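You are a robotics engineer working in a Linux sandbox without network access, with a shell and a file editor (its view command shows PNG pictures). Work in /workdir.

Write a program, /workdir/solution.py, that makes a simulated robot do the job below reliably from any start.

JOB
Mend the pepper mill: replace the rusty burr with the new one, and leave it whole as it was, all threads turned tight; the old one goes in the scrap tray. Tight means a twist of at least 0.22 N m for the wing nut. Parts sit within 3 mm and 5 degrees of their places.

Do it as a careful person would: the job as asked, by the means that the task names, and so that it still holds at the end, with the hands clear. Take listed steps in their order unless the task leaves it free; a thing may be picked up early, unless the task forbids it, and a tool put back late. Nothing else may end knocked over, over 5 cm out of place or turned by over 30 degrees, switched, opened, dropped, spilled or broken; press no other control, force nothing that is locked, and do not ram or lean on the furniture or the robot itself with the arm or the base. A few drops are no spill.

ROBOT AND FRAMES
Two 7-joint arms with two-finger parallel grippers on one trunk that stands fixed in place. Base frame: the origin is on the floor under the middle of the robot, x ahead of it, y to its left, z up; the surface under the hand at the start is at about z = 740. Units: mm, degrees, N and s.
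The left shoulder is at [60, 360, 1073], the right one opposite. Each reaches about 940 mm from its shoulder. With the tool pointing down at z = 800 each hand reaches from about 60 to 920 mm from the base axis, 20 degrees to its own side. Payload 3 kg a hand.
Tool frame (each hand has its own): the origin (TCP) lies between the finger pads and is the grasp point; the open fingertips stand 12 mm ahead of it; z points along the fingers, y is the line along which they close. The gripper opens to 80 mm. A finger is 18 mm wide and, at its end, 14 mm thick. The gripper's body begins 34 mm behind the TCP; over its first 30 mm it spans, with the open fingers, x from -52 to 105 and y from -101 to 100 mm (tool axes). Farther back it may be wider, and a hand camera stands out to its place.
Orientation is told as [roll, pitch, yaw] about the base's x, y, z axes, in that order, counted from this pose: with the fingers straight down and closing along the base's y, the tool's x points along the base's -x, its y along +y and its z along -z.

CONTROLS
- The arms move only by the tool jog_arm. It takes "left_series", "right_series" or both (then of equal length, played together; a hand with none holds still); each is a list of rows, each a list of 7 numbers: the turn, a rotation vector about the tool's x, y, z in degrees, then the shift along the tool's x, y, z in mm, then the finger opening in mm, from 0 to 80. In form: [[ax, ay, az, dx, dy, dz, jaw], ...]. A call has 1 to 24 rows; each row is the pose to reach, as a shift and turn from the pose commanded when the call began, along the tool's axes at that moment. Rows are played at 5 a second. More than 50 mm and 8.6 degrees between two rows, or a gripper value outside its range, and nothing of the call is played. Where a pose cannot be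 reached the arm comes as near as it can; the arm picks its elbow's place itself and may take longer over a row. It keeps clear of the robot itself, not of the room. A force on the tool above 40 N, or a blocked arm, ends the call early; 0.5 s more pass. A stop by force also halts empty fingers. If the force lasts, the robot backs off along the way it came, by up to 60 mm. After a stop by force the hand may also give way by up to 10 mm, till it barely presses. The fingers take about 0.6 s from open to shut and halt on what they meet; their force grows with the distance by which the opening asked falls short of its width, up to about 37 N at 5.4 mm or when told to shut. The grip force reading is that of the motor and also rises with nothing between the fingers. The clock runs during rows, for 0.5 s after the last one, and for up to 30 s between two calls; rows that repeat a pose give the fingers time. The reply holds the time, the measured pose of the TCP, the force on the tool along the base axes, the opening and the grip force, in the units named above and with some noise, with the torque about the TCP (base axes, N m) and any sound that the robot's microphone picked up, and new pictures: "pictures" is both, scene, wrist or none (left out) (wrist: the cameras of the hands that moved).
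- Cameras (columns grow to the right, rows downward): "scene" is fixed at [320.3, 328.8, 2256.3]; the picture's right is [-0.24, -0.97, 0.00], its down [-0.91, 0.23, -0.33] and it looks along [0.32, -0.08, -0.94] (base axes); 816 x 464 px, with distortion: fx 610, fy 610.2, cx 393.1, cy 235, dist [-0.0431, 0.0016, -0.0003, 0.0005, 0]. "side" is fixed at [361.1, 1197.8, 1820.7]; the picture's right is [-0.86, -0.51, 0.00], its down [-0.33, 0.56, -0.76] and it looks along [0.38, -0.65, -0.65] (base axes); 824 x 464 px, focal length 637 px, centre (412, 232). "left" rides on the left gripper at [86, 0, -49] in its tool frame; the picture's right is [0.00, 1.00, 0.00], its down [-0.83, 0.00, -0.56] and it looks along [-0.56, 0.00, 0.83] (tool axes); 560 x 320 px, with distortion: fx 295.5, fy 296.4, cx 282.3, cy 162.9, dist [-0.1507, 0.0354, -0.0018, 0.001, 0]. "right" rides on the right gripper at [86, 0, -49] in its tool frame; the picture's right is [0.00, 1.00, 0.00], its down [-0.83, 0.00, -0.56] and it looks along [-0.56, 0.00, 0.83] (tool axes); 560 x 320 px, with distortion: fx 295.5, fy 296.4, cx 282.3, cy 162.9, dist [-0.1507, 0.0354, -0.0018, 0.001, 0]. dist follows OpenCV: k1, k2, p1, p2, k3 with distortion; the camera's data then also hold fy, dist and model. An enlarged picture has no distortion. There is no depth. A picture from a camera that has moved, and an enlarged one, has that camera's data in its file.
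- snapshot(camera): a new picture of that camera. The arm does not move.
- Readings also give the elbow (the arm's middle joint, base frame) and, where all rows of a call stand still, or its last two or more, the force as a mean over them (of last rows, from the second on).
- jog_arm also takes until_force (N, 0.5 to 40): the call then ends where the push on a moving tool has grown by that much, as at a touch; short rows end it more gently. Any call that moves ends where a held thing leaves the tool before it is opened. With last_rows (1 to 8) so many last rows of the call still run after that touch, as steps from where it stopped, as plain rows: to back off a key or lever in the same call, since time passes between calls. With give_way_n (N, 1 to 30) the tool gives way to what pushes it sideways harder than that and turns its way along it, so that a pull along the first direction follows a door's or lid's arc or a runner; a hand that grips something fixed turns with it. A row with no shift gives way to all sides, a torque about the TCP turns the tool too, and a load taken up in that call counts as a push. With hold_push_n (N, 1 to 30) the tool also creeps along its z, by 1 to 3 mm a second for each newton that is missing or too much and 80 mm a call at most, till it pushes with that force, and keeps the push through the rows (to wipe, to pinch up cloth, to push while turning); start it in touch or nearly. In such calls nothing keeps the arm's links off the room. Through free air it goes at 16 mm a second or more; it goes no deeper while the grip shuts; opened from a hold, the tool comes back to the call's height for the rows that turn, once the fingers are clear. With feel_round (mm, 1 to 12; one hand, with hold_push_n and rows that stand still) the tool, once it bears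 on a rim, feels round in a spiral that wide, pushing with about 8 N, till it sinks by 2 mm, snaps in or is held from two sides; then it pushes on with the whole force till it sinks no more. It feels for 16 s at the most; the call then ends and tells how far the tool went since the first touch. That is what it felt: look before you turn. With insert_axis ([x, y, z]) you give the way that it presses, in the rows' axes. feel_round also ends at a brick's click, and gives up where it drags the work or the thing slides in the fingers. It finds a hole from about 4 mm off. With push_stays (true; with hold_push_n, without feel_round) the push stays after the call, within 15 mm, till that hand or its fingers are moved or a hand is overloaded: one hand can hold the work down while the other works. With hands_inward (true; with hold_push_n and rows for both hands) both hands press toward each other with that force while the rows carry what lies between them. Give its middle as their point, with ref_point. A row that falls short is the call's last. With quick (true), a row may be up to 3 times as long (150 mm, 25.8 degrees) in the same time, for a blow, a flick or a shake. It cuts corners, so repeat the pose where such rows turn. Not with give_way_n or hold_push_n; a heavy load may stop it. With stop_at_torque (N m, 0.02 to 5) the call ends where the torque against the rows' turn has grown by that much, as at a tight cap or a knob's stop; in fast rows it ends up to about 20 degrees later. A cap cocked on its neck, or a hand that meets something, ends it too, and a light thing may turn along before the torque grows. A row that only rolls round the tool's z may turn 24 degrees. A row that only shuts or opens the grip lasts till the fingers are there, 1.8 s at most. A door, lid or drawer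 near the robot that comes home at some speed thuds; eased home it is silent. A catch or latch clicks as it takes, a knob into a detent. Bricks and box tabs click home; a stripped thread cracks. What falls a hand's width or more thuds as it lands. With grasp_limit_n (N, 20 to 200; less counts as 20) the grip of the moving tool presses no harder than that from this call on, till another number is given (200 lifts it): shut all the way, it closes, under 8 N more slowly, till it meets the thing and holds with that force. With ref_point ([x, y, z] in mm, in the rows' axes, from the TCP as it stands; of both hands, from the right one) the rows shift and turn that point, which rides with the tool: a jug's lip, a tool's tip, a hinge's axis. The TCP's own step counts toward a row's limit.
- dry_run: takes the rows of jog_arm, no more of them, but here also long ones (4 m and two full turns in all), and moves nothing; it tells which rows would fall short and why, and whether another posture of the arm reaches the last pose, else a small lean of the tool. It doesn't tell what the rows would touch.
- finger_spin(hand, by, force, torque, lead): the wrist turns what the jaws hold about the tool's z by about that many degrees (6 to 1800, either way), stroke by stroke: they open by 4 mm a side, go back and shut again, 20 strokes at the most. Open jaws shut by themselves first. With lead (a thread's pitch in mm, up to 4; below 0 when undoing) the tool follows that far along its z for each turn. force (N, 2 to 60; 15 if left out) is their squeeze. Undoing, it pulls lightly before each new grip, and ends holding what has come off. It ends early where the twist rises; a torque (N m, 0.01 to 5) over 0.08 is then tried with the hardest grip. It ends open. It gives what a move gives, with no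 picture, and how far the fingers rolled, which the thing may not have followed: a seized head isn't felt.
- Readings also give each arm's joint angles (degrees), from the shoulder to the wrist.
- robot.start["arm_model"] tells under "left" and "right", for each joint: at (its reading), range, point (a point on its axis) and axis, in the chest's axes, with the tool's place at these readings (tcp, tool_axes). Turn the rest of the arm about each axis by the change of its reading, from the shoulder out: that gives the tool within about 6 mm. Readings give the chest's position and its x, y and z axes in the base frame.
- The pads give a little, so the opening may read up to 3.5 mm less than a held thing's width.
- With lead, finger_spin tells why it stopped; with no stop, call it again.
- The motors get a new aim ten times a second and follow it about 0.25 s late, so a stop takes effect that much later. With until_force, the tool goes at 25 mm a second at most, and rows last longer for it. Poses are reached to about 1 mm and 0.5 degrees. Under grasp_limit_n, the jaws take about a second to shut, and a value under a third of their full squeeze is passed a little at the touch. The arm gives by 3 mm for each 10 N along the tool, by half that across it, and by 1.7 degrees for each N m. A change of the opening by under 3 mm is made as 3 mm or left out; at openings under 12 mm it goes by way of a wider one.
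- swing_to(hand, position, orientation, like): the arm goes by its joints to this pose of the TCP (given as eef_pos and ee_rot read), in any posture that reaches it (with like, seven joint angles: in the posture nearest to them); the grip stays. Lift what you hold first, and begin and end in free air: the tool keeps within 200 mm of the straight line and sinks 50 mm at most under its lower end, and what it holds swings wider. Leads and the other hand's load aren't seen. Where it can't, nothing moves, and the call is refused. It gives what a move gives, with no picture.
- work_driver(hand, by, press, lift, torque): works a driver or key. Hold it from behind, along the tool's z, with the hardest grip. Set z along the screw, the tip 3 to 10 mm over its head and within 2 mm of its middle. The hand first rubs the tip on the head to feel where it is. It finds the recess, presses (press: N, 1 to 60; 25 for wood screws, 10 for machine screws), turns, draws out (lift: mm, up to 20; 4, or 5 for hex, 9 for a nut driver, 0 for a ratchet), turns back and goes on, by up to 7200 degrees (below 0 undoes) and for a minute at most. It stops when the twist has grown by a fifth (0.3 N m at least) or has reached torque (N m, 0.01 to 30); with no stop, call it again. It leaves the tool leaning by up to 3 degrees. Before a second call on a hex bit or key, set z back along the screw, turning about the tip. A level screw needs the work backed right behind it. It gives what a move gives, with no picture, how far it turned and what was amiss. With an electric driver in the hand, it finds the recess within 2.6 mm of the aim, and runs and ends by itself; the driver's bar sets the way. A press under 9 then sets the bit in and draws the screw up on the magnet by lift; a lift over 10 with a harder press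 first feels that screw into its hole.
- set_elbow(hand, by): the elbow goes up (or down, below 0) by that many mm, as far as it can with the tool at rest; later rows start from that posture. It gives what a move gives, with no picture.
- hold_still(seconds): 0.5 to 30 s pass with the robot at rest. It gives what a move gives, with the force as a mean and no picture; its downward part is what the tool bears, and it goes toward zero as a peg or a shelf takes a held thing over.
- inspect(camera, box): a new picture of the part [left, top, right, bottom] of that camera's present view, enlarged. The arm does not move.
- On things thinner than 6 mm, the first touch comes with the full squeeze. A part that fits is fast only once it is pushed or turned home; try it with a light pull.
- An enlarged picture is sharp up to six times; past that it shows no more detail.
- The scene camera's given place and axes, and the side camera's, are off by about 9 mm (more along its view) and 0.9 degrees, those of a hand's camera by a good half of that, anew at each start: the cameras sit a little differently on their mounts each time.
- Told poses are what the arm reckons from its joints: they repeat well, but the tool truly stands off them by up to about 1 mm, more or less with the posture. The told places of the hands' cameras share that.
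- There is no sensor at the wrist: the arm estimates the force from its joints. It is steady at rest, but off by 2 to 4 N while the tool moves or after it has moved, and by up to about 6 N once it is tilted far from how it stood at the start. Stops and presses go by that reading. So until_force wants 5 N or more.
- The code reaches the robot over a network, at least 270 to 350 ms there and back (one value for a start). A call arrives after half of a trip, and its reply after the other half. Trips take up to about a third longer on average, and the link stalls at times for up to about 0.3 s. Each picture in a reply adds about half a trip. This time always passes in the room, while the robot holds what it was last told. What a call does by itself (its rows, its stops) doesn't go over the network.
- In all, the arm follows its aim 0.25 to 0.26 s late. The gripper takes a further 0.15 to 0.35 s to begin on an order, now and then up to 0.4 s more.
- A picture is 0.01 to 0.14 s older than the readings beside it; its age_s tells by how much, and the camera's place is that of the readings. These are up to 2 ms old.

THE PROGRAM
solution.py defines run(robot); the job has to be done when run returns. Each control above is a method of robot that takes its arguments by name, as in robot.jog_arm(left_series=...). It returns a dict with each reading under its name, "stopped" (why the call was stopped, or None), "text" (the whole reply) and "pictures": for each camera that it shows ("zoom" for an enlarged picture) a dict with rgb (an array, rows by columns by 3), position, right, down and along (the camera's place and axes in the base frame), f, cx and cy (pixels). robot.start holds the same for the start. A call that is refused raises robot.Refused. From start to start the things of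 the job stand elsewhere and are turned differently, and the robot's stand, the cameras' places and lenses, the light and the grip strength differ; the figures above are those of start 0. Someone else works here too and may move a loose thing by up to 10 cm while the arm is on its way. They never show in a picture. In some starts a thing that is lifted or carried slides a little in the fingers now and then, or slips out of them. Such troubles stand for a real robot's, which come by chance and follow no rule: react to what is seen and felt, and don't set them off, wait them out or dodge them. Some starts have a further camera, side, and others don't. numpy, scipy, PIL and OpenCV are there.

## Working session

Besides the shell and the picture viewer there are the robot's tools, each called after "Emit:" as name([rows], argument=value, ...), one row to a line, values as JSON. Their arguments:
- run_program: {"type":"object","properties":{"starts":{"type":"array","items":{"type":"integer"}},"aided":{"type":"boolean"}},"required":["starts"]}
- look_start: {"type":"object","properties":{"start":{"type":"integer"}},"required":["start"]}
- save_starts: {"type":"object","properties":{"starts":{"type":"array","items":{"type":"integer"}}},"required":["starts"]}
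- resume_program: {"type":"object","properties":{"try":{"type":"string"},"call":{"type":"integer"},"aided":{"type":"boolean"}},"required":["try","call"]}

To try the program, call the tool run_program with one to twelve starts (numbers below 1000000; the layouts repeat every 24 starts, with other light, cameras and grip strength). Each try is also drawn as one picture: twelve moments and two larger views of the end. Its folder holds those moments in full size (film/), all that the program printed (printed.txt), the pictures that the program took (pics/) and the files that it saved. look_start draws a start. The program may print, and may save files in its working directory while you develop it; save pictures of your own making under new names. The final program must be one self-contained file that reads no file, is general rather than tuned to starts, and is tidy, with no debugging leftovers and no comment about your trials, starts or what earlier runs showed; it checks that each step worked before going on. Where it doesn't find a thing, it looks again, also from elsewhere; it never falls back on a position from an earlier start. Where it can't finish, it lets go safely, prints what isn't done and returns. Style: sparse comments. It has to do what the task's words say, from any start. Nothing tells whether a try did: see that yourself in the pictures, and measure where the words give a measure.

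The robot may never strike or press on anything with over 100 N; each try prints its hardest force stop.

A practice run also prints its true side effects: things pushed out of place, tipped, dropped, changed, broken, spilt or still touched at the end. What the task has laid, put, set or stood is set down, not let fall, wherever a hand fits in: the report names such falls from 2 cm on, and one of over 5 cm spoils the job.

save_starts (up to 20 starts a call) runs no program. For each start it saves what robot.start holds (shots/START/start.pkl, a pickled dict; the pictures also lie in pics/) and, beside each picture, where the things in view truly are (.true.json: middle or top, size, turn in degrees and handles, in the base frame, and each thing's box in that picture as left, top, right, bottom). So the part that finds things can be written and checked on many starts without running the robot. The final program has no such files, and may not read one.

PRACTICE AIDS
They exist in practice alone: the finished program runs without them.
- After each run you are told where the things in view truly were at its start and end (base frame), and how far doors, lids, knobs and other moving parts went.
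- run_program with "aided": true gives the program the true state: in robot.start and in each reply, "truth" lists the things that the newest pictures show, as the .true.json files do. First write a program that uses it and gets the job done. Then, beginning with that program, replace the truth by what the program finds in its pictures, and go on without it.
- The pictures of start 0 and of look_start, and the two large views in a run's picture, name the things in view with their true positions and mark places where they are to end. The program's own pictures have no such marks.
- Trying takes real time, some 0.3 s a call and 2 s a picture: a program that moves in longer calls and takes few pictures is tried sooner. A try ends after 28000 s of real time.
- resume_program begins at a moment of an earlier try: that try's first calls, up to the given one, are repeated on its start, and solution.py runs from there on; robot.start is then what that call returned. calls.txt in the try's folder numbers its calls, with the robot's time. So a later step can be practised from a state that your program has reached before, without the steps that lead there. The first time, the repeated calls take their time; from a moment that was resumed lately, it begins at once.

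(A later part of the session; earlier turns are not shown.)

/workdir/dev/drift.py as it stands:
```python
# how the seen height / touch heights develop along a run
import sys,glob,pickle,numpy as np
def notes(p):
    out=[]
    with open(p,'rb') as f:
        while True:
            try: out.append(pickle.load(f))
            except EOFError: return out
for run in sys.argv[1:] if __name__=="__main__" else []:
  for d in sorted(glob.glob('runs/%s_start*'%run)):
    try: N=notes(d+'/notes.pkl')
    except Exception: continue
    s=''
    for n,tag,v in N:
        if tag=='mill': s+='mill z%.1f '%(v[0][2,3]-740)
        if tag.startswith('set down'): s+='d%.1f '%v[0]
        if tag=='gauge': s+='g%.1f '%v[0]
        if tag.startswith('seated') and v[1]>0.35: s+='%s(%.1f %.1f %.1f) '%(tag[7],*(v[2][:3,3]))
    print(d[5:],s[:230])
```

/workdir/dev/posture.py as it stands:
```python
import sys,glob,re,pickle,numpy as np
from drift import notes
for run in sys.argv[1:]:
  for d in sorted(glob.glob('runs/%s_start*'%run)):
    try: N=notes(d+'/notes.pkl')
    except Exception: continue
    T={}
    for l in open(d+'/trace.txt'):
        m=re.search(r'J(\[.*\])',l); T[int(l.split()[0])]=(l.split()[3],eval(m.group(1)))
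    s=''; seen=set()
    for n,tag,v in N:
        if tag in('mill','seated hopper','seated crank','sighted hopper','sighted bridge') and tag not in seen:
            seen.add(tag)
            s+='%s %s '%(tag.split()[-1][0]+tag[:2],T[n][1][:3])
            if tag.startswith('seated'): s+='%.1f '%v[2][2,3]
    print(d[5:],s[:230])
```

Emit:
run_program(starts=[2009,2010,22,54,66,20,57,2003], aided=true)

```text
start 2009: the program ran to its end; ended at 1244 s after 573 calls; force stops 0; side effects: none; picture: runs/060_start2009/film.png
truly, at the start (base frame, mm): burr middle [666.0, 15.0, 813.0], turned -66.0 degrees; green hopper middle [800.0, 120.0, 840.0], turned -90.0 degrees; red bridge middle [800.0, 120.0, 883.0], turned -90.0 degrees; crank middle [833.0, 101.0, 927.0], turned -30.0 degrees; wing nut middle [800.0, 180.0, 892.0], turned -90.0 degrees; wing nut middle [800.0, 60.0, 892.0], turned -90.0 degrees; rusty burr middle [800.0, 120.0, 861.0], turned -90.0 degrees; scrap tray top [820.0, -195.0, 744.0], turned -90.0 degrees; spindle block middle [666.0, 15.0, 750.0], turned -66.0 degrees; scrap tray middle [820.0, -195.0, 754.0], turned -90.0 degrees
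truly, at the end (base frame, mm): burr middle [800.0, 120.0, 861.0], turned -88.0 degrees; green hopper middle [801.0, 120.0, 840.0], turned -99.0 degrees; red bridge middle [801.0, 119.0, 883.0], turned -90.0 degrees; crank middle [834.0, 102.0, 927.0], turned -28.0 degrees; wing nut middle [800.0, 180.0, 893.0], turned 87.0 degrees; wing nut middle [800.0, 60.0, 892.0], turned 157.0 degrees; rusty burr middle [819.0, -195.0, 757.0], turned 90.0 degrees; scrap tray top [820.0, -195.0, 744.0], turned -90.0 degrees
The mill is mended.

start 2010: the program ran to its end; ended at 1283 s after 537 calls; force stops 1, the hardest at 60 N; side effects: none; picture: runs/060_start2010/film.png
truly, at the start (base frame, mm): burr middle [669.0, -46.0, 813.0], turned -98.0 degrees; green hopper middle [800.0, 120.0, 840.0], turned -90.0 degrees; red bridge middle [800.0, 120.0, 883.0], turned -90.0 degrees; crank middle [833.0, 101.0, 927.0], turned -30.0 degrees; wing nut middle [800.0, 180.0, 892.0], turned -90.0 degrees; wing nut middle [800.0, 60.0, 892.0], turned -90.0 degrees; rusty burr middle [800.0, 120.0, 861.0], turned -90.0 degrees; scrap tray top [820.0, -195.0, 744.0], turned -90.0 degrees; spindle block middle [669.0, -46.0, 750.0], turned -98.0 degrees
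truly, at the end (base frame, mm): burr middle [801.0, 119.0, 861.0], turned -89.0 degrees; green hopper middle [800.0, 120.0, 840.0], turned -90.0 degrees; red bridge middle [801.0, 119.0, 883.0], turned -90.0 degrees; crank middle [834.0, 100.0, 927.0], turned -29.0 degrees; wing nut middle [800.0, 180.0, 893.0], turned 63.0 degrees; wing nut middle [800.0, 60.0, 892.0], turned 7.0 degrees; rusty burr middle [819.0, -197.0, 757.0], turned 92.0 degrees; scrap tray top [820.0, -195.0, 744.0], turned -90.0 degrees
The mill is mended.

start 22: the program ran to its end; ended at 1693 s after 694 calls; force stops 1, the hardest at 51 N; side effects: none; picture: runs/060_start22/film.png
truly, at the start (base frame, mm): burr middle [636.0, -21.0, 813.0], turned -88.0 degrees; green hopper middle [800.0, 120.0, 840.0], turned -90.0 degrees; red bridge middle [800.0, 120.0, 883.0], turned -90.0 degrees; crank middle [833.0, 101.0, 927.0], turned -30.0 degrees; wing nut middle [800.0, 180.0, 892.0], turned -90.0 degrees; wing nut middle [800.0, 60.0, 892.0], turned -90.0 degrees; rusty burr middle [800.0, 120.0, 861.0], turned -90.0 degrees; scrap tray top [820.0, -195.0, 744.0], turned -90.0 degrees
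truly, at the end (base frame, mm): burr middle [801.0, 120.0, 861.0], turned -89.0 degrees; green hopper middle [800.0, 120.0, 840.0], turned -82.0 degrees; red bridge middle [801.0, 119.0, 883.0], turned -90.0 degrees; crank middle [834.0, 101.0, 927.0], turned -29.0 degrees; wing nut middle [800.0, 180.0, 893.0], turned -118.0 degrees; wing nut middle [800.0, 60.0, 892.0], turned 176.0 degrees; rusty burr middle [817.0, -182.0, 757.0], turned 86.0 degrees; scrap tray top [820.0, -195.0, 744.0], turned -90.0 degrees
The mill is mended.

start 54: the program ran to its end; ended at 1129 s after 477 calls; force stops 0; side effects: none; picture: runs/060_start54/film.png
truly, at the start (base frame, mm): burr middle [671.0, -23.0, 813.0], turned -85.0 degrees; green hopper middle [800.0, 120.0, 840.0], turned -90.0 degrees; red bridge middle [800.0, 120.0, 883.0], turned -90.0 degrees; crank middle [833.0, 101.0, 927.0], turned -30.0 degrees; wing nut middle [800.0, 180.0, 892.0], turned -90.0 degrees; wing nut middle [800.0, 60.0, 892.0], turned -90.0 degrees; rusty burr middle [800.0, 120.0, 861.0], turned -90.0 degrees; scrap tray top [820.0, -195.0, 744.0], turned -90.0 degrees; spindle block middle [671.0, -23.0, 750.0], turned -85.0 degrees
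truly, at the end (base frame, mm): burr middle [800.0, 120.0, 861.0], turned -89.0 degrees; green hopper middle [800.0, 120.0, 840.0], turned -98.0 degrees; red bridge middle [801.0, 119.0, 883.0], turned -90.0 degrees; crank middle [834.0, 101.0, 927.0], turned -29.0 degrees; wing nut middle [800.0, 180.0, 893.0], turned 86.0 degrees; wing nut middle [800.0, 60.0, 892.0], turned -141.0 degrees; rusty burr middle [818.0, -201.0, 757.0], turned 91.0 degrees; scrap tray top [820.0, -195.0, 744.0], turned -90.0 degrees
The mill is mended.

start 66: the program ran to its end; ended at 1636 s after 575 calls; force stops 0; side effects: none; picture: runs/060_start66/film.png
truly, at the start (base frame, mm): burr middle [669.0, -46.0, 813.0], turned -98.0 degrees; green hopper middle [800.0, 120.0, 840.0], turned -90.0 degrees; red bridge middle [800.0, 120.0, 883.0], turned -90.0 degrees; crank middle [833.0, 101.0, 927.0], turned -30.0 degrees; wing nut middle [800.0, 180.0, 892.0], turned -90.0 degrees; wing nut middle [800.0, 60.0, 892.0], turned -90.0 degrees; rusty burr middle [800.0, 120.0, 861.0], turned -90.0 degrees; scrap tray top [820.0, -195.0, 744.0], turned -90.0 degrees; scrap tray middle [820.0, -195.0, 754.0], turned -90.0 degrees; spindle block middle [669.0, -46.0, 750.0], turned -98.0 degrees
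truly, at the end (base frame, mm): burr middle [1120.0, 189.0, 753.0], turned -96.0 degrees; green hopper middle [779.0, 306.0, 772.0], turned -80.0 degrees; red bridge middle [630.0, 250.0, 751.0], turned -91.0 degrees; crank middle [699.0, 570.0, 757.0], turned 28.0 degrees; wing nut middle [639.0, 470.0, 750.0], turned -2.0 degrees; wing nut middle [640.0, 390.0, 750.0], turned -9.0 degrees; rusty burr middle [818.0, -187.0, 757.0], turned 90.0 degrees; scrap tray top [820.0, -195.0, 744.0], turned -90.0 degrees
Stopped: the new burr is not to be found. Not done: put in the new burr; put on the hopper; put on the bridge; screw on the first wing nut; screw on the second wing nut; put on the crank.

start 20: the program ran to its end; ended at 1208 s after 505 calls; force stops 0; side effects: none; picture: runs/060_start20/film.png
truly, at the start (base frame, mm): burr middle [689.0, -30.0, 813.0], turned -116.0 degrees; green hopper middle [800.0, 120.0, 840.0], turned -90.0 degrees; red bridge middle [800.0, 120.0, 883.0], turned -90.0 degrees; crank middle [833.0, 101.0, 927.0], turned -30.0 degrees; wing nut middle [800.0, 180.0, 892.0], turned -90.0 degrees; wing nut middle [800.0, 60.0, 892.0], turned -90.0 degrees; rusty burr middle [800.0, 120.0, 861.0], turned -90.0 degrees; scrap tray top [820.0, -195.0, 744.0], turned -90.0 degrees; scrap tray middle [820.0, -195.0, 754.0], turned -90.0 degrees; spindle block middle [689.0, -30.0, 750.0], turned -116.0 degrees
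truly, at the end (base frame, mm): burr middle [800.0, 119.0, 861.0], turned -149.0 degrees; green hopper middle [800.0, 119.0, 840.0], turned -95.0 degrees; red bridge middle [801.0, 119.0, 883.0], turned -90.0 degrees; crank middle [834.0, 101.0, 927.0], turned -29.0 degrees; wing nut middle [800.0, 180.0, 893.0], turned 62.0 degrees; wing nut middle [800.0, 60.0, 892.0], turned -158.0 degrees; rusty burr middle [819.0, -186.0, 757.0], turned 90.0 degrees; scrap tray top [820.0, -195.0, 744.0], turned -90.0 degrees
The mill is mended.

start 57: the program ran to its end; ended at 1217 s after 563 calls; force stops 0; side effects: none; picture: runs/060_start57/film.png
truly, at the start (base frame, mm): burr middle [664.0, 42.0, 813.0], turned -116.0 degrees; green hopper middle [800.0, 120.0, 840.0], turned -90.0 degrees; red bridge middle [800.0, 120.0, 883.0], turned -90.0 degrees; crank middle [833.0, 101.0, 927.0], turned -30.0 degrees; wing nut middle [800.0, 180.0, 892.0], turned -90.0 degrees; wing nut middle [800.0, 60.0, 892.0], turned -90.0 degrees; rusty burr middle [800.0, 120.0, 861.0], turned -90.0 degrees; scrap tray top [820.0, -195.0, 744.0], turned -90.0 degrees
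truly, at the end (base frame, mm): burr middle [800.0, 119.0, 861.0], turned -148.0 degrees; green hopper middle [800.0, 120.0, 840.0], turned -91.0 degrees; red bridge middle [801.0, 119.0, 883.0], turned -90.0 degrees; crank middle [834.0, 101.0, 927.0], turned -28.0 degrees; wing nut middle [800.0, 180.0, 893.0], turned 62.0 degrees; wing nut middle [800.0, 60.0, 892.0], turned 164.0 degrees; rusty burr middle [820.0, -195.0, 757.0], turned 91.0 degrees; scrap tray top [820.0, -195.0, 744.0], turned -90.0 degrees
The mill is mended.

start 2003: the program ran to its end; ended at 1435 s after 733 calls; force stops 0; side effects: none; picture: runs/060_start2003/film.png
truly, at the start (base frame, mm): burr middle [788.0, -58.0, 813.0], turned -112.0 degrees; green hopper middle [800.0, 120.0, 840.0], turned -90.0 degrees; red bridge middle [800.0, 120.0, 883.0], turned -90.0 degrees; crank middle [833.0, 101.0, 927.0], turned -30.0 degrees; wing nut middle [800.0, 180.0, 892.0], turned -90.0 degrees; wing nut middle [800.0, 60.0, 892.0], turned -90.0 degrees; rusty burr middle [800.0, 120.0, 861.0], turned -90.0 degrees; scrap tray top [820.0, -195.0, 744.0], turned -90.0 degrees; scrap tray middle [820.0, -195.0, 754.0], turned -90.0 degrees; spindle block middle [788.0, -58.0, 750.0], turned -112.0 degrees
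truly, at the end (base frame, mm): burr middle [800.0, 120.0, 861.0], turned -149.0 degrees; green hopper middle [800.0, 120.0, 840.0], turned -93.0 degrees; red bridge middle [801.0, 119.0, 883.0], turned -90.0 degrees; crank middle [834.0, 101.0, 927.0], turned -29.0 degrees; wing nut middle [800.0, 180.0, 893.0], turned 64.0 degrees; wing nut middle [800.0, 60.0, 892.0], turned 120.0 degrees; rusty burr middle [820.0, -197.0, 757.0], turned 92.0 degrees; scrap tray top [820.0, -195.0, 744.0], turned -90.0 degrees
The mill is mended.
```

```bash
cd /workdir; python dev/drift.py 060; PYTHONPATH=dev python dev/posture.py 060; for s in 2009 2010 22 54 66 20 57 2003; do echo "== $s"; grep -h "UNWIND\|SLIPPED\|BLOCKED\|STOP\|missed\|SOUND" runs/060_start$s/log.txt | cut -c1-170; done
```

```text
060_start20 mill z1.1 d-0.2 d-1.2 d-1.2 d0.4 d-0.4 g-0.4 n(-0.1 -0.1 -1.5) h(0.3 -0.4 0.2) b(0.3 -0.5 0.1) w(0.0 0.0 -0.8) w(0.1 0.0 -0.4) c(-0.1 -0.7 1.5) 
060_start2003 mill z1.3 d0.5 d0.5 d-1.2 d0.8 d0.2 g0.0 n(0.3 -0.1 -1.9) h(-0.4 -0.5 0.3) b(-0.3 -0.7 0.1) w(-0.2 0.0 -1.1) w(0.1 -0.1 -0.2) c(0.1 -0.7 1.3) c(0.0 -0.7 1.5) c(0.2 0.0 1.3) 
060_start2009 mill z-0.5 d1.2 d1.0 d1.0 g0.9 n(0.6 -0.3 -2.0) h(-0.5 -0.2 0.5) b(0.0 0.3 -0.1) w(0.0 0.0 -1.3) w(0.1 -0.1 -0.3) c(0.1 0.2 1.5) 
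060_start2010 mill z-0.5 d0.7 d0.2 d11.6 d1.8 d0.3 g1.1 n(0.2 0.1 -2.2) h(-1.1 0.0 0.4) b(0.1 0.6 0.2) w(-0.1 0.0 -1.6) w(-0.0 -0.1 0.0) c(0.3 -0.5 1.5) 
060_start22 mill z-1.2 d3.7 d0.5 d0.2 d1.1 d1.6 g1.9 n(0.5 -0.1 -2.2) h(-0.3 -0.7 0.3) b(-0.1 0.4 0.2) w(0.1 0.1 -1.0) w(0.3 0.3 -0.3) c(-0.4 0.3 1.7) 
060_start54 mill z0.2 d0.2 d0.1 d0.1 d1.2 d0.2 g1.2 n(0.2 -0.3 -2.3) h(-0.0 -0.3 -0.0) b(0.6 -0.3 0.0) w(-0.1 -0.1 -1.5) w(0.1 0.0 0.1) c(0.1 0.3 1.3) 
060_start57 mill z1.6 d0.2 d-1.5 d-1.3 d0.3 d-0.8 g-0.8 n(0.3 0.3 -1.7) h(-0.0 0.1 -0.1) b(0.1 -0.2 -0.2) w(0.1 -0.0 -1.0) w(0.0 -0.1 -0.3) c(0.4 -0.2 1.1) 
060_start66 mill z-0.3 d3.1 d0.7 d0.7 d1.1 d2.8 
060_start20 mmi [-17, 46, 30] bsi [-10, 67, 62] hsi [-50, 83, 77] hse [9, 46, 15] 0.2 cse [20, 46, -3] 1.5 
060_start2003 mmi [-20, 45, 34] bsi [-11, 69, 66] hsi [-50, 85, 78] hse [8, 46, 17] 0.3 cse [18, 45, 1] 1.3 
060_start2009 mmi [-20, 46, 34] bsi [-10, 68, 64] hsi [-50, 85, 77] hse [10, 46, 13] 0.5 cse [19, 46, -2] 1.5 
060_start2010 mmi [-18, 43, 29] bsi [-9, 66, 59] hsi [-49, 81, 75] hse [10, 46, 14] 0.4 cse [20, 45, -3] 1.5 
060_start22 mmi [-16, 46, 30] bsi [-10, 68, 63] hsi [-49, 84, 77] hse [8, 47, 18] 0.3 cse [20, 45, -2] 1.7 
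060_start54 mmi [-16, 47, 30] bsi [-10, 67, 62] hsi [-50, 84, 77] hse [9, 46, 16] -0.0 cse [20, 46, -3] 1.3 
060_start57 mmi [-21, 46, 36] bsi [-11, 69, 66] hsi [-50, 83, 77] hse [8, 47, 18] -0.1 cse [18, 45, 0] 1.1 
060_start66 mmi [-18, 47, 32] bsi [-10, 68, 64] hsi [-50, 84, 77] 
== 2009
  42  107.8 STOP stopped in row 14 (left hand): the held thing left the tool; the commanded pose is now the measured one
  42  107.8 SOUND heard: thud
  43  109.4 SLIPPED crank [726.0 362.5 880.9 | 0.0 -0.1 2.9]
 155  411.7 STOP stopped in row 1 (left hand): the held thing left the tool; the commanded pose is now the measured one
 156  413.2 SLIPPED bridge [610.0 250.1 779.0 | -0.3 0.2 -1.1]
 192  498.8 UNWIND T[679.8 -361.1 1082.6 | 0.3 -0.1 0.0] [-137.6  -17.   132.5  100.9   13.8   68.    -9.2]
 218  559.7 UNWIND T[680.1 360.4 1082.9 | -0.2 -0.1 -0.1] [-58.9  27.4  69.5 100.1 -26.8  71.6  17.2]
== 2010
 132  359.5 STOP stopped in row 3 (left hand): the held thing left the tool; the commanded pose is now the measured one
 133  361.1 SLIPPED wing nut [799.4 59.9 914.3 | 0.0 -0.3 77.8]
 151  403.1 STOP stopped in row 6 (left hand): the force on the tool passed its limit at 60 N (the readings are from after the stop); the commanded pose is now the measur
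 193  488.6 STOP stopped in row 15 (left hand): the held thing left the tool; the commanded pose is now the measured one
 194  490.3 SLIPPED hopper [798.6 121.0 922.2 | -0.1 0.2 -89.7]
 250  622.8 UNWIND T[680.8 -360.6 1083.0 | -0.1 0.1 0.0] [-115.9  -41.6   97.2   98.2   41.9   79.2  -26. ]
 254  634.1 UNWIND T[678.8 360.8 1082.9 | -0.2 0.0 0.1] [-59.6  27.8  70.4 100.2 -27.3  71.8  17.7]
== 22
 181  479.5 STOP stopped in row 10 (left hand): the held thing left the tool; the commanded pose is now the measured one
 182  481.2 SLIPPED hopper [802.1 118.5 879.3 | 0.3 0.3 -94.9]
 246  642.8 UNWIND T[680.7 -360.4 1083.4 | 0.3 0.1 -0.1] [-116.2  -40.8   97.8   98.3   41.5   78.9  -25.7]
 258  678.4 UNWIND T[678.9 360.7 1082.5 | -0.2 -0.2 0.0] [-59.5  27.3  70.  100.5 -26.9  71.3  17.3]
 347  867.9 STOP stopped in row 10 (left hand): the held thing left the tool; the commanded pose is now the measured one
 347  867.9 SOUND heard: thud
 348  869.6 SLIPPED wing nut [707.4 254.1 890.1 | 0.3 -0.1 39.3]
 520 1274.4 STOP stopped in row 7 (left hand): the force on the tool passed its limit at 51 N (the readings are from after the stop); the commanded pose is now the measur
 522 1279.8 SLIPPED wing nut [782.7 190.8 876.4 | -0.4 2.5 -19.6]
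 539 1321.2 STOP stopped in row 3 (left hand): the held thing left the tool; the commanded pose is now the measured one
 540 1322.9 SLIPPED wing nut [801.0 180.6 908.6 | 0.6 -0.7 86.0]
== 54
 206  516.1 UNWIND T[680.6 -360.5 1083.1 | -0.1 0.1 0.0] [-116.2  -39.7   98.5   98.5   40.1   78.1  -25. ]
 210  526.9 UNWIND T[679.8 359.9 1083.6 | 0.0 0.0 0.0] [-59.5  28.   70.5 100.  -27.7  72.1  17.9]
== 66
 206  528.0 UNWIND T[680.0 -360.6 1081.8 | 0.1 0.1 -0.2] [-116.2  -39.8   98.5   98.6   40.4   78.1  -25.1]
 218  563.6 UNWIND T[680.3 360.2 1083.0 | 0.1 0.0 -0.1] [-59.5  28.3  70.6  99.9 -28.1  72.2  17.9]
 229  589.3 STOP stopped in row 18 (left hand): the held thing left the tool; the commanded pose is now the measured one
 229  589.3 SOUND heard: thud
 230  591.1 SLIPPED new burr [792.7 110.2 917.9 | -0.4 -0.2 -11.2]
 276  736.5 UNWIND T[679.8 -362.2 1082.0 | 0.2 0.1 -0.2] [-122.   -27.   111.3  100.    26.7   71.7  -17.2]
 303  820.2 UNWIND T[680.9 360.7 1083.6 | -0.3 0.1 -0.4] [-121.3  -28.2  110.    99.5   28.    72.5  -18.4]
 390 1085.5 UNWIND T[680.7 -360.4 1083.2 | 0.2 0.1 0.1] [-120.5  -29.1  108.8   99.4   29.    72.9  -18.8]
 398 1112.0 UNWIND T[680.3 360.1 1083.2 | -0.1 0.0 0.0] [-58.5  27.2  69.   99.9 -26.5  71.7  17. ]
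 444 1247.0 UNWIND T[680.8 -360.5 1083.4 | 0.4 0.3 0.1] [-119.   -32.6  105.3   98.8   32.9   74.8  -21. ]
 464 1304.2 UNWIND T[679.8 360.1 1083.0 | 0.1 0.4 -0.1] [-121.1  -28.2  109.9   99.5   27.6   72.6  -17.9]
 510 1447.9 UNWIND T[679.6 -360.0 1084.9 | 0.1 -0.2 -0.1] [-119.9  -28.6  108.6   99.9   28.5   72.3  -18.2]
 529 1503.9 UNWIND T[679.7 358.3 1083.0 | 0.1 0.0 -0.3] [-116.9  -35.   102.2   99.3   35.4   75.3  -22.5]
== 20
 206  523.6 UNWIND T[679.6 -360.0 1084.0 | -0.0 -0.1 -0.1] [-115.6  -40.5   97.5   98.7   41.1   78.4  -25.5]
 218  557.2 UNWIND T[679.7 359.2 1083.4 | 0.0 0.1 -0.2] [-59.3  28.1  70.4  99.8 -27.7  72.2  17.8]
== 57
 203  515.5 UNWIND T[680.3 -359.9 1083.0 | 0.0 -0.3 0.0] [-115.7  -40.    98.1   98.9   40.7   77.8  -25.3]
 207  527.8 UNWIND T[679.5 361.1 1083.2 | 0.0 -0.2 0.0] [-59.5  27.6  70.2 100.2 -27.3  71.7  17.5]
== 2003
 205  524.2 UNWIND T[680.8 -360.5 1083.8 | 0.3 0.0 0.0] [-116.4  -39.6   98.6   98.4   40.4   78.2  -25.2]
 209  535.0 UNWIND T[680.0 358.7 1084.9 | -0.1 0.2 -0.0] [-58.8  27.8  69.8  99.5 -27.2  72.4  17.6]
```

```bash
cd /workdir && awk '$1>=128 && $1<=175' runs/060_start2010/log.txt | cut -c1-200; sed -n '145,156p' runs/060_start2010/trace.txt | cut -c1-150; echo; awk '$1>=500 && $1<=560' runs/060_start22/log.txt | grep -v TW | cut -c1-200; sed -n '512,523p' runs/060_start22/trace.txt | cut -c1-150; echo;  awk '$1>=224 && $1<=260' runs/060_start66/log.txt | cut -c1-200
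```

```text
 129  351.3 undo 11 0.77 [799.5  59.7 903.5] 15.80
 131  358.1 undo 12 3.28 [799.3  59.9 907.2] 16.00
 132  359.5 STOP stopped in row 3 (left hand): the held thing left the tool; the commanded pose is now the measured one
 133  361.1 SLIPPED wing nut [799.4 59.9 914.3 | 0.0 -0.3 77.8]
 136  366.6       truth wing nut (800.0, 60.0, 900.0) 80.00 0 (889.0, 910.0)
 140  375.3 examine wing nut [799.4 60.2 888.6 | 1.0 -1.3 -99.5] 0.71 0.78 [799.4  60.2 889.2] 1.64 888.39
 142  384.5 place for wing nut [639.2 390.2 739.5 | 0.0 0.0 13.0]
 142  384.5 grip wing nut [799.4 60.2 888.6 | 1.0 -1.3 -99.5] 10.67
 144  390.1 sighted wing nut [799.2 60.2 888.6 | 0.4 -1.4 -99.6] 0.74 [799.4 60.2 888.6 | 1.0 -1.3 -99.5]
 150  400.6 clasp wing nut 15.60 T[799.4 60.4 904.7 | 0.8 -1.2 -99.6] T[799.2 60.6 904.6 | 0.4 -1.4 -99.6]
 151  403.1 STOP stopped in row 6 (left hand): the force on the tool passed its limit at 60 N (the readings are from after the stop); the commanded pose is now the measured one
 151  403.1 undo 0 4.88 [807.2  53.1 910.2] 23.20
 152  404.5 way wing nut [805.  55. 946.] [797.  76. 961.] [786.  99. 961.] [775. 121. 961.] [763. 144. 961.] [639. 390. 825.]
 155  411.8       truth wing nut (627.0, 399.0, 780.0) 105.00 21 (763.0, 797.0)
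 155  411.8 hold wing nut T[0.0 -0.2 16.4 | 0.0 -0.0 0.1] 0.00 [-0.0 0.2 -16.4 | 0.0 -0.3 179.9] [-0.0 0.2 -16.4 | 0.0 -0.3 179.9]
 158  416.9 set down wing nut 11.62
 161  421.6 ===== 4 take off the bridge
 163  425.9       truth wing nut (627.0, 395.0, 750.0) 106.00 0 (740.0, 761.0)
 163  425.9 place for bridge [629.2 250.2 739.5 | 0.0 0.0 -90.9]
 163  425.9 grip bridge [799.2 120.2 871.5 | 0.0 0.0 -89.8] 2.00
 165  431.0       truth wing nut (639.0, 472.0, 750.0) -1.00 0 (740.0, 761.0)
 165  431.0 sighted bridge [799.0 120.8 871.5 | 0.0 0.0 -89.7] 0.74 [799.2 120.2 871.5 | 0.0 0.0 -89.8]
 171  441.9 clasp bridge 23.80 T[799.3 121.1 896.1 | 0.0 -0.4 -89.6] T[799.0 120.8 896.5 | 0.0 0.0 -89.7]
 172  444.6 way bridge [800. 120. 970.] [788. 129. 970.] [777. 138. 970.] [766. 146. 970.] [675. 216. 895.] [629. 250. 834.]
 175  451.3       truth red bridge (629.0, 250.0, 790.0) -91.00 1 (778.0, 802.0)
 175  451.3 hold bridge T[-1.0 -0.9 24.2 | 1.7 0.3 0.1] 0.97 [-0.9 1.0 -24.2 | -1.8 0.4 179.9] [0.1 -0.1 -25.0 | 0.0 0.1 180.0]
145 391.3 jog_arm l [799.3, 61.5, 939.2] [0.4, -1.3, -99.4] F[1.0, 0.2, -0.1] T[-0.05, -0.03, 0.04] gap 44.1  J[1, 71, 56, 42, -51, 83, -65]
146 395.2 jog_arm l [798.7, 60.5, 904.8] [0.3, -1.3, -100.0] F[-0.3, 0.5, 0.6] T[-0.01, -0.1, 0.0] gap 44.1  J[0, 72, 55, 44, -51, 80, -64]
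147 396.4 jog_arm l [799.7, 60.8, 904.2] [0.5, -1.7, -99.7] F[0.0, -0.9, 0.3] T[0.13, -0.08, -0.12] gap 44.1  J[0, 72, 55, 45, -51, 79, -64]
148 397.7 jog_arm l [798.4, 60.3, 904.6] [0.1, -1.5, -99.7] F[-0.4, -0.8, 0.3] T[0.1, -0.14, -0.04] gap 44.1  J[0, 72, 55, 44, -51, 80, -64]
149 398.9 jog_arm l [799.6, 60.5, 905.0] [0.8, -1.2, -99.6] F[0.0, 0.2, -1.0] T[-0.03, -0.14, -0.07] gap 44.1  J[0, 72, 55, 45, -51, 79, -64]
150 400.6 jog_arm l [799.4, 60.4, 904.7] [0.8, -1.2, -99.6] F[-0.6, 0.3, -0.9] T[-0.03, -0.16, -0.06] gap 15.6  J[0, 72, 55, 45, -51, 79, -64]
151 403.1 jog_arm l [807.2, 53.1, 910.2] [-0.9, -2.1, -16.8] F[1.7, -4.5, 2.7] T[0.32, -0.04, -0.1] gap 23.2 stopped in row 6 (left hand): the force o
152 404.5 jog_arm l [808.4, 53.8, 928.2] [-0.9, -1.9, -17.1] F[0.6, -1.0, -1.6] T[0.2, -0.16, -0.1] gap 8.9  J[7, 72, 48, 35, -45, 81, 15]
153 409.6 jog_arm l [638.9, 389.7, 824.8] [-0.2, 0.2, 12.9] F[-0.5, -2.2, -1.1] T[0.17, -0.13, -0.05] gap 8.7  J[-51, 41, 48, 118, -46, 43, 40]
154 410.8 jog_arm l [639.4, 389.8, 794.5] [0.0, -0.3, 12.8] F[0.4, 0.2, -0.9] T[0.1, -0.13, -0.07] gap 8.7  J[-48, 44, 44, 117, -49, 40, 42]
155 411.8 jog_arm l [639.4, 390.0, 794.9] [0.0, -0.3, 12.9] F[-0.3, -0.1, -1.2] T[0.13, -0.2, -0.09] gap 8.7  J[-48, 44, 45, 117, -49, 40, 42]
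156 413.2 jog_arm l [639.1, 390.4, 776.1] [-0.1, 0.3, 13.4] F[-0.2, 1.3, -0.9] T[0.0, -0.18, -0.08] gap 8.7  J[-47, 47, 44, 115, -51, 40, 43]

 501 1209.2 do 3 [800.6 181.  900.2] [  0.2   0.2 -93.4] 16.30 [ 0.1  0.2 -0. ] None
 503 1215.9 do 4 [800.6 178.8 900. ] [  0.1   0.  -93.6] 15.40 [0.1 0.2 0. ] None
 505 1222.5 do 5 [800.8 180.9 898.9] [  0.    0.5 -93.4] 15.40 [ 0.   0.1 -0.1] None
 507 1228.9 do 6 [800.5 180.8 897.8] [  0.    0.2 -93.6] 15.40 [ 0.2  0.  -0.1] None
 509 1235.2 do 7 [800.6 181.1 897.7] [  0.    0.4 -93.5] 15.40 [ 0.2  0.3 -0. ] None
 511 1241.8 do 8 [800.4 181.3 897. ] [  0.    0.2 -93.6] 15.40 [ 0.2  0.1 -0. ] None
 513 1248.2 do 9 [800.5 179.5 896.4] [  0.2   0.3 -93. ] 16.30 [0.1 0.2 0.1] None
 520 1274.4 STOP stopped in row 7 (left hand): the force on the tool passed its limit at 51 N (the readings are from after the stop); the commanded pose is now the measured one
 522 1279.8 SLIPPED wing nut [782.7 190.8 876.4 | -0.4 2.5 -19.6]
 526 1288.8       truth green hopper (800.0, 120.0, 840.0) -82.00 1 (808.0, 873.0)
 526 1288.8       truth red bridge (801.0, 119.0, 883.0) -90.00 1 (871.0, 895.0)
 526 1288.8       truth wing nut (800.0, 180.0, 893.0) -46.00 0 (883.0, 904.0)
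 526 1288.8       truth wing nut (800.0, 60.0, 892.0) 174.00 1 (881.0, 902.0)
 530 1297.8 examine wing nut [801.0 179.3 881.4 | -0.2 0.8 -46.1] 0.58 0.73 [801.6 179.2 888.6] 0.79 881.29
 530 1297.8 grip wing nut [801.0 179.3 881.4 | -0.2 0.8 -46.1] 4.59
 532 1306.3 sighted wing nut [801.0 179.7 881.4 | -0.2 0.8 -46.0] 0.65 [801.0 179.3 881.4 | -0.2 0.8 -46.1]
 537 1316.8 clasp wing nut 16.30 T[800.9 179.7 896.4 | -0.3 1.2 -45.6] T[801.2 179.6 897.4 | -0.2 0.8 -46.0]
 538 1319.8 undo 0 2.74 [800.8 180.3 899.6] 15.40
 539 1321.2 STOP stopped in row 3 (left hand): the held thing left the tool; the commanded pose is now the measured one
 540 1322.9 SLIPPED wing nut [801.0 180.6 908.6 | 0.6 -0.7 86.0]
 543 1329.3       truth green hopper (800.0, 120.0, 840.0) -81.00 1 (807.0, 873.0)
 543 1329.3       truth red bridge (800.0, 119.0, 883.0) -89.00 1 (871.0, 895.0)
 543 1329.3       truth wing nut (800.0, 180.0, 894.0) 92.00 0 (883.0, 904.0)
 547 1338.3 examine wing nut [801.0 179.4 881.8 | -0.7 -0.4 -88.0] 0.59 0.71 [801.6 179.2 888.6] 0.79 881.71
 547 1338.3 grip wing nut [801.0 179.4 881.8 | -0.7 -0.4 -88.0] 9.18
 549 1345.1 sighted wing nut [800.9 179.4 881.8 | -0.7 -0.4 -88.4] 0.74 [801.0 179.4 881.8 | -0.7 -0.4 -88.0]
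 552 1352.2 clasp wing nut 16.00 T[800.6 179.5 898.0 | -0.7 -0.4 -88.4] T[801.1 179.5 897.8 | -0.7 -0.4 -88.4]
 553 1355.3 undo 0 0.89 [801.1 181.  899.5] 15.00
 555 1362.1 undo 1 -0.12 [800.8 180.9 899.1] 15.00
 557 1368.8 undo 2 0.07 [801.  180.7 898.4] 15.40
 559 1375.6 undo 3 0.07 [800.7 180.1 898.8] 15.40
512 1245.1 jog_arm l [801.6, 178.8, 896.8] [-0.1, 0.0, 86.9] F[0.0, -0.6, 1.1] T[0.12, 0.0, -0.02] gap 44.5  J[20, 51, -10, 67, 9, 62, 97]
513 1248.2 jog_arm l [800.5, 179.5, 896.4] [0.2, 0.3, -93.0] F[-1.6, 0.8, 1.7] T[0.08, 0.25, 0.1] gap 16.3  J[0, 52, 21, 67, -19, 63, -71]
514 1251.5 jog_arm l [801.3, 178.7, 897.2] [-0.3, 0.1, 87.0] F[-0.1, 0.0, 0.7] T[0.02, -0.01, 0.02] gap 44.2  J[20, 51, -10, 67, 8, 62, 97]
515 1254.4 jog_arm l [801.7, 178.2, 896.5] [-0.2, 0.0, 86.4] F[0.6, 0.4, 0.0] T[-0.01, 0.07, -0.03] gap 44.2  J[20, 51, -10, 67, 8, 62, 96]
516 1256.3 jog_arm l [801.7, 178.2, 896.5] [-0.2, 0.0, 86.4] F[0.7, 0.2, -0.1] T[0.01, 0.08, -0.03] gap 44.2  J[20, 51, -10, 67, 8, 62, 96]
517 1258.1 jog_arm l [800.6, 178.8, 896.1] [0.1, 0.0, 86.8] F[-1.9, 1.1, 0.8] T[-0.03, 0.29, 0.1] gap 16.0  J[20, 51, -10, 67, 8, 63, 97]
518 1266.0 jog_arm l [799.8, 179.6, 896.2] [0.6, 0.2, -4.8] F[-2.9, 1.1, 2.9] T[0.26, 0.43, 0.39] gap 16.3  J[10, 51, 5, 67, -5, 62, 11]
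519 1271.5 jog_arm l [800.3, 179.8, 896.0] [0.2, 0.4, -93.5] F[-6.0, 1.4, 0.7] T[-0.01, -0.08, 0.46] gap 16.6  J[0, 53, 22, 67, -20, 64, -71]
520 1274.4 jog_arm l [788.5, 176.7, 892.6] [-0.2, 1.6, -20.0] F[-6.6, 2.0, 2.7] T[0.07, 0.12, -0.21] gap 43.5 stopped in row 7 (left hand): the force 
521 1276.3 jog_arm l [788.6, 176.9, 892.9] [-0.7, 1.2, -20.1] F[-1.7, -1.6, 2.0] T[0.16, 0.05, -0.05] gap 44.2  J[7, 50, 10, 70, -8, 62, -3]
522 1279.8 jog_arm l [783.4, 190.9, 890.9] [0.0, 2.6, -19.6] F[-25.1, 23.5, 7.5] T[0.33, 0.45, -0.04] gap 9.6  J[7, 49, 9, 71, -8, 63, -2]
523 1282.4 jog_arm l [783.6, 192.2, 890.6] [-0.1, 2.9, -19.5] F[1.3, -0.9, 1.5] T[0.21, 0.16, -0.05] gap 44.2  J[7, 49, 9, 71, -8, 63, -3]

 227  582.9 clasp new burr 11.70 T[668.7 -45.4 848.6 | 0.0 -25.0 -23.5] T[668.9 -45.5 849.0 | -0.0 -25.0 -23.6]
 228  584.6 mount new burr [799.8 120.2 792.7 | 0.0 0.0 -10.2] 12.86
 228  584.6 way new burr [668. -45. 914.] [ 756.   65. 1034.] [ 765.   76. 1034.] [ 774.   87. 1034.] [ 782.   98. 1034.] [ 791.  109. 1034.] [800. 120. 945.]
 229  589.3 STOP stopped in row 18 (left hand): the held thing left the tool; the commanded pose is now the measured one
 229  589.3 SOUND heard: thud
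 230  591.1 SLIPPED new burr [792.7 110.2 917.9 | -0.4 -0.2 -11.2]
 233  596.8       truth burr (1120.0, 189.0, 753.0) -96.00 97 (718.0, 787.0)
 237  605.6 examine new burr T[732.3 182.9 767.5 | 87.7 15.4 179.0] 0.07 0.43 [799.8 120.2 838.5] 92.23 747.87
 247  636.1 examine new burr T[872.7 202.8 767.1 | -82.5 -66.5 -3.9] 0.11 0.50 [878.7 137.4 758.3] 93.00 747.28
 253  656.5 examine new burr T[636.1 326.7 758.4 | -86.8 3.1 5.4] 0.10 0.31 [746.7 156.5 822.7] 93.15 738.46
```

```bash
cd /workdir && ls && wc -l dev/src/*
```

```text
dev
pics
runs
shots
show.py
solution.py
start0
   89 dev/src/00_head.py
  139 dev/src/10_shapes.py
  384 dev/src/20_vision.py
  225 dev/src/30_arm.py
  933 dev/src/40_job.py
 1770 total
```

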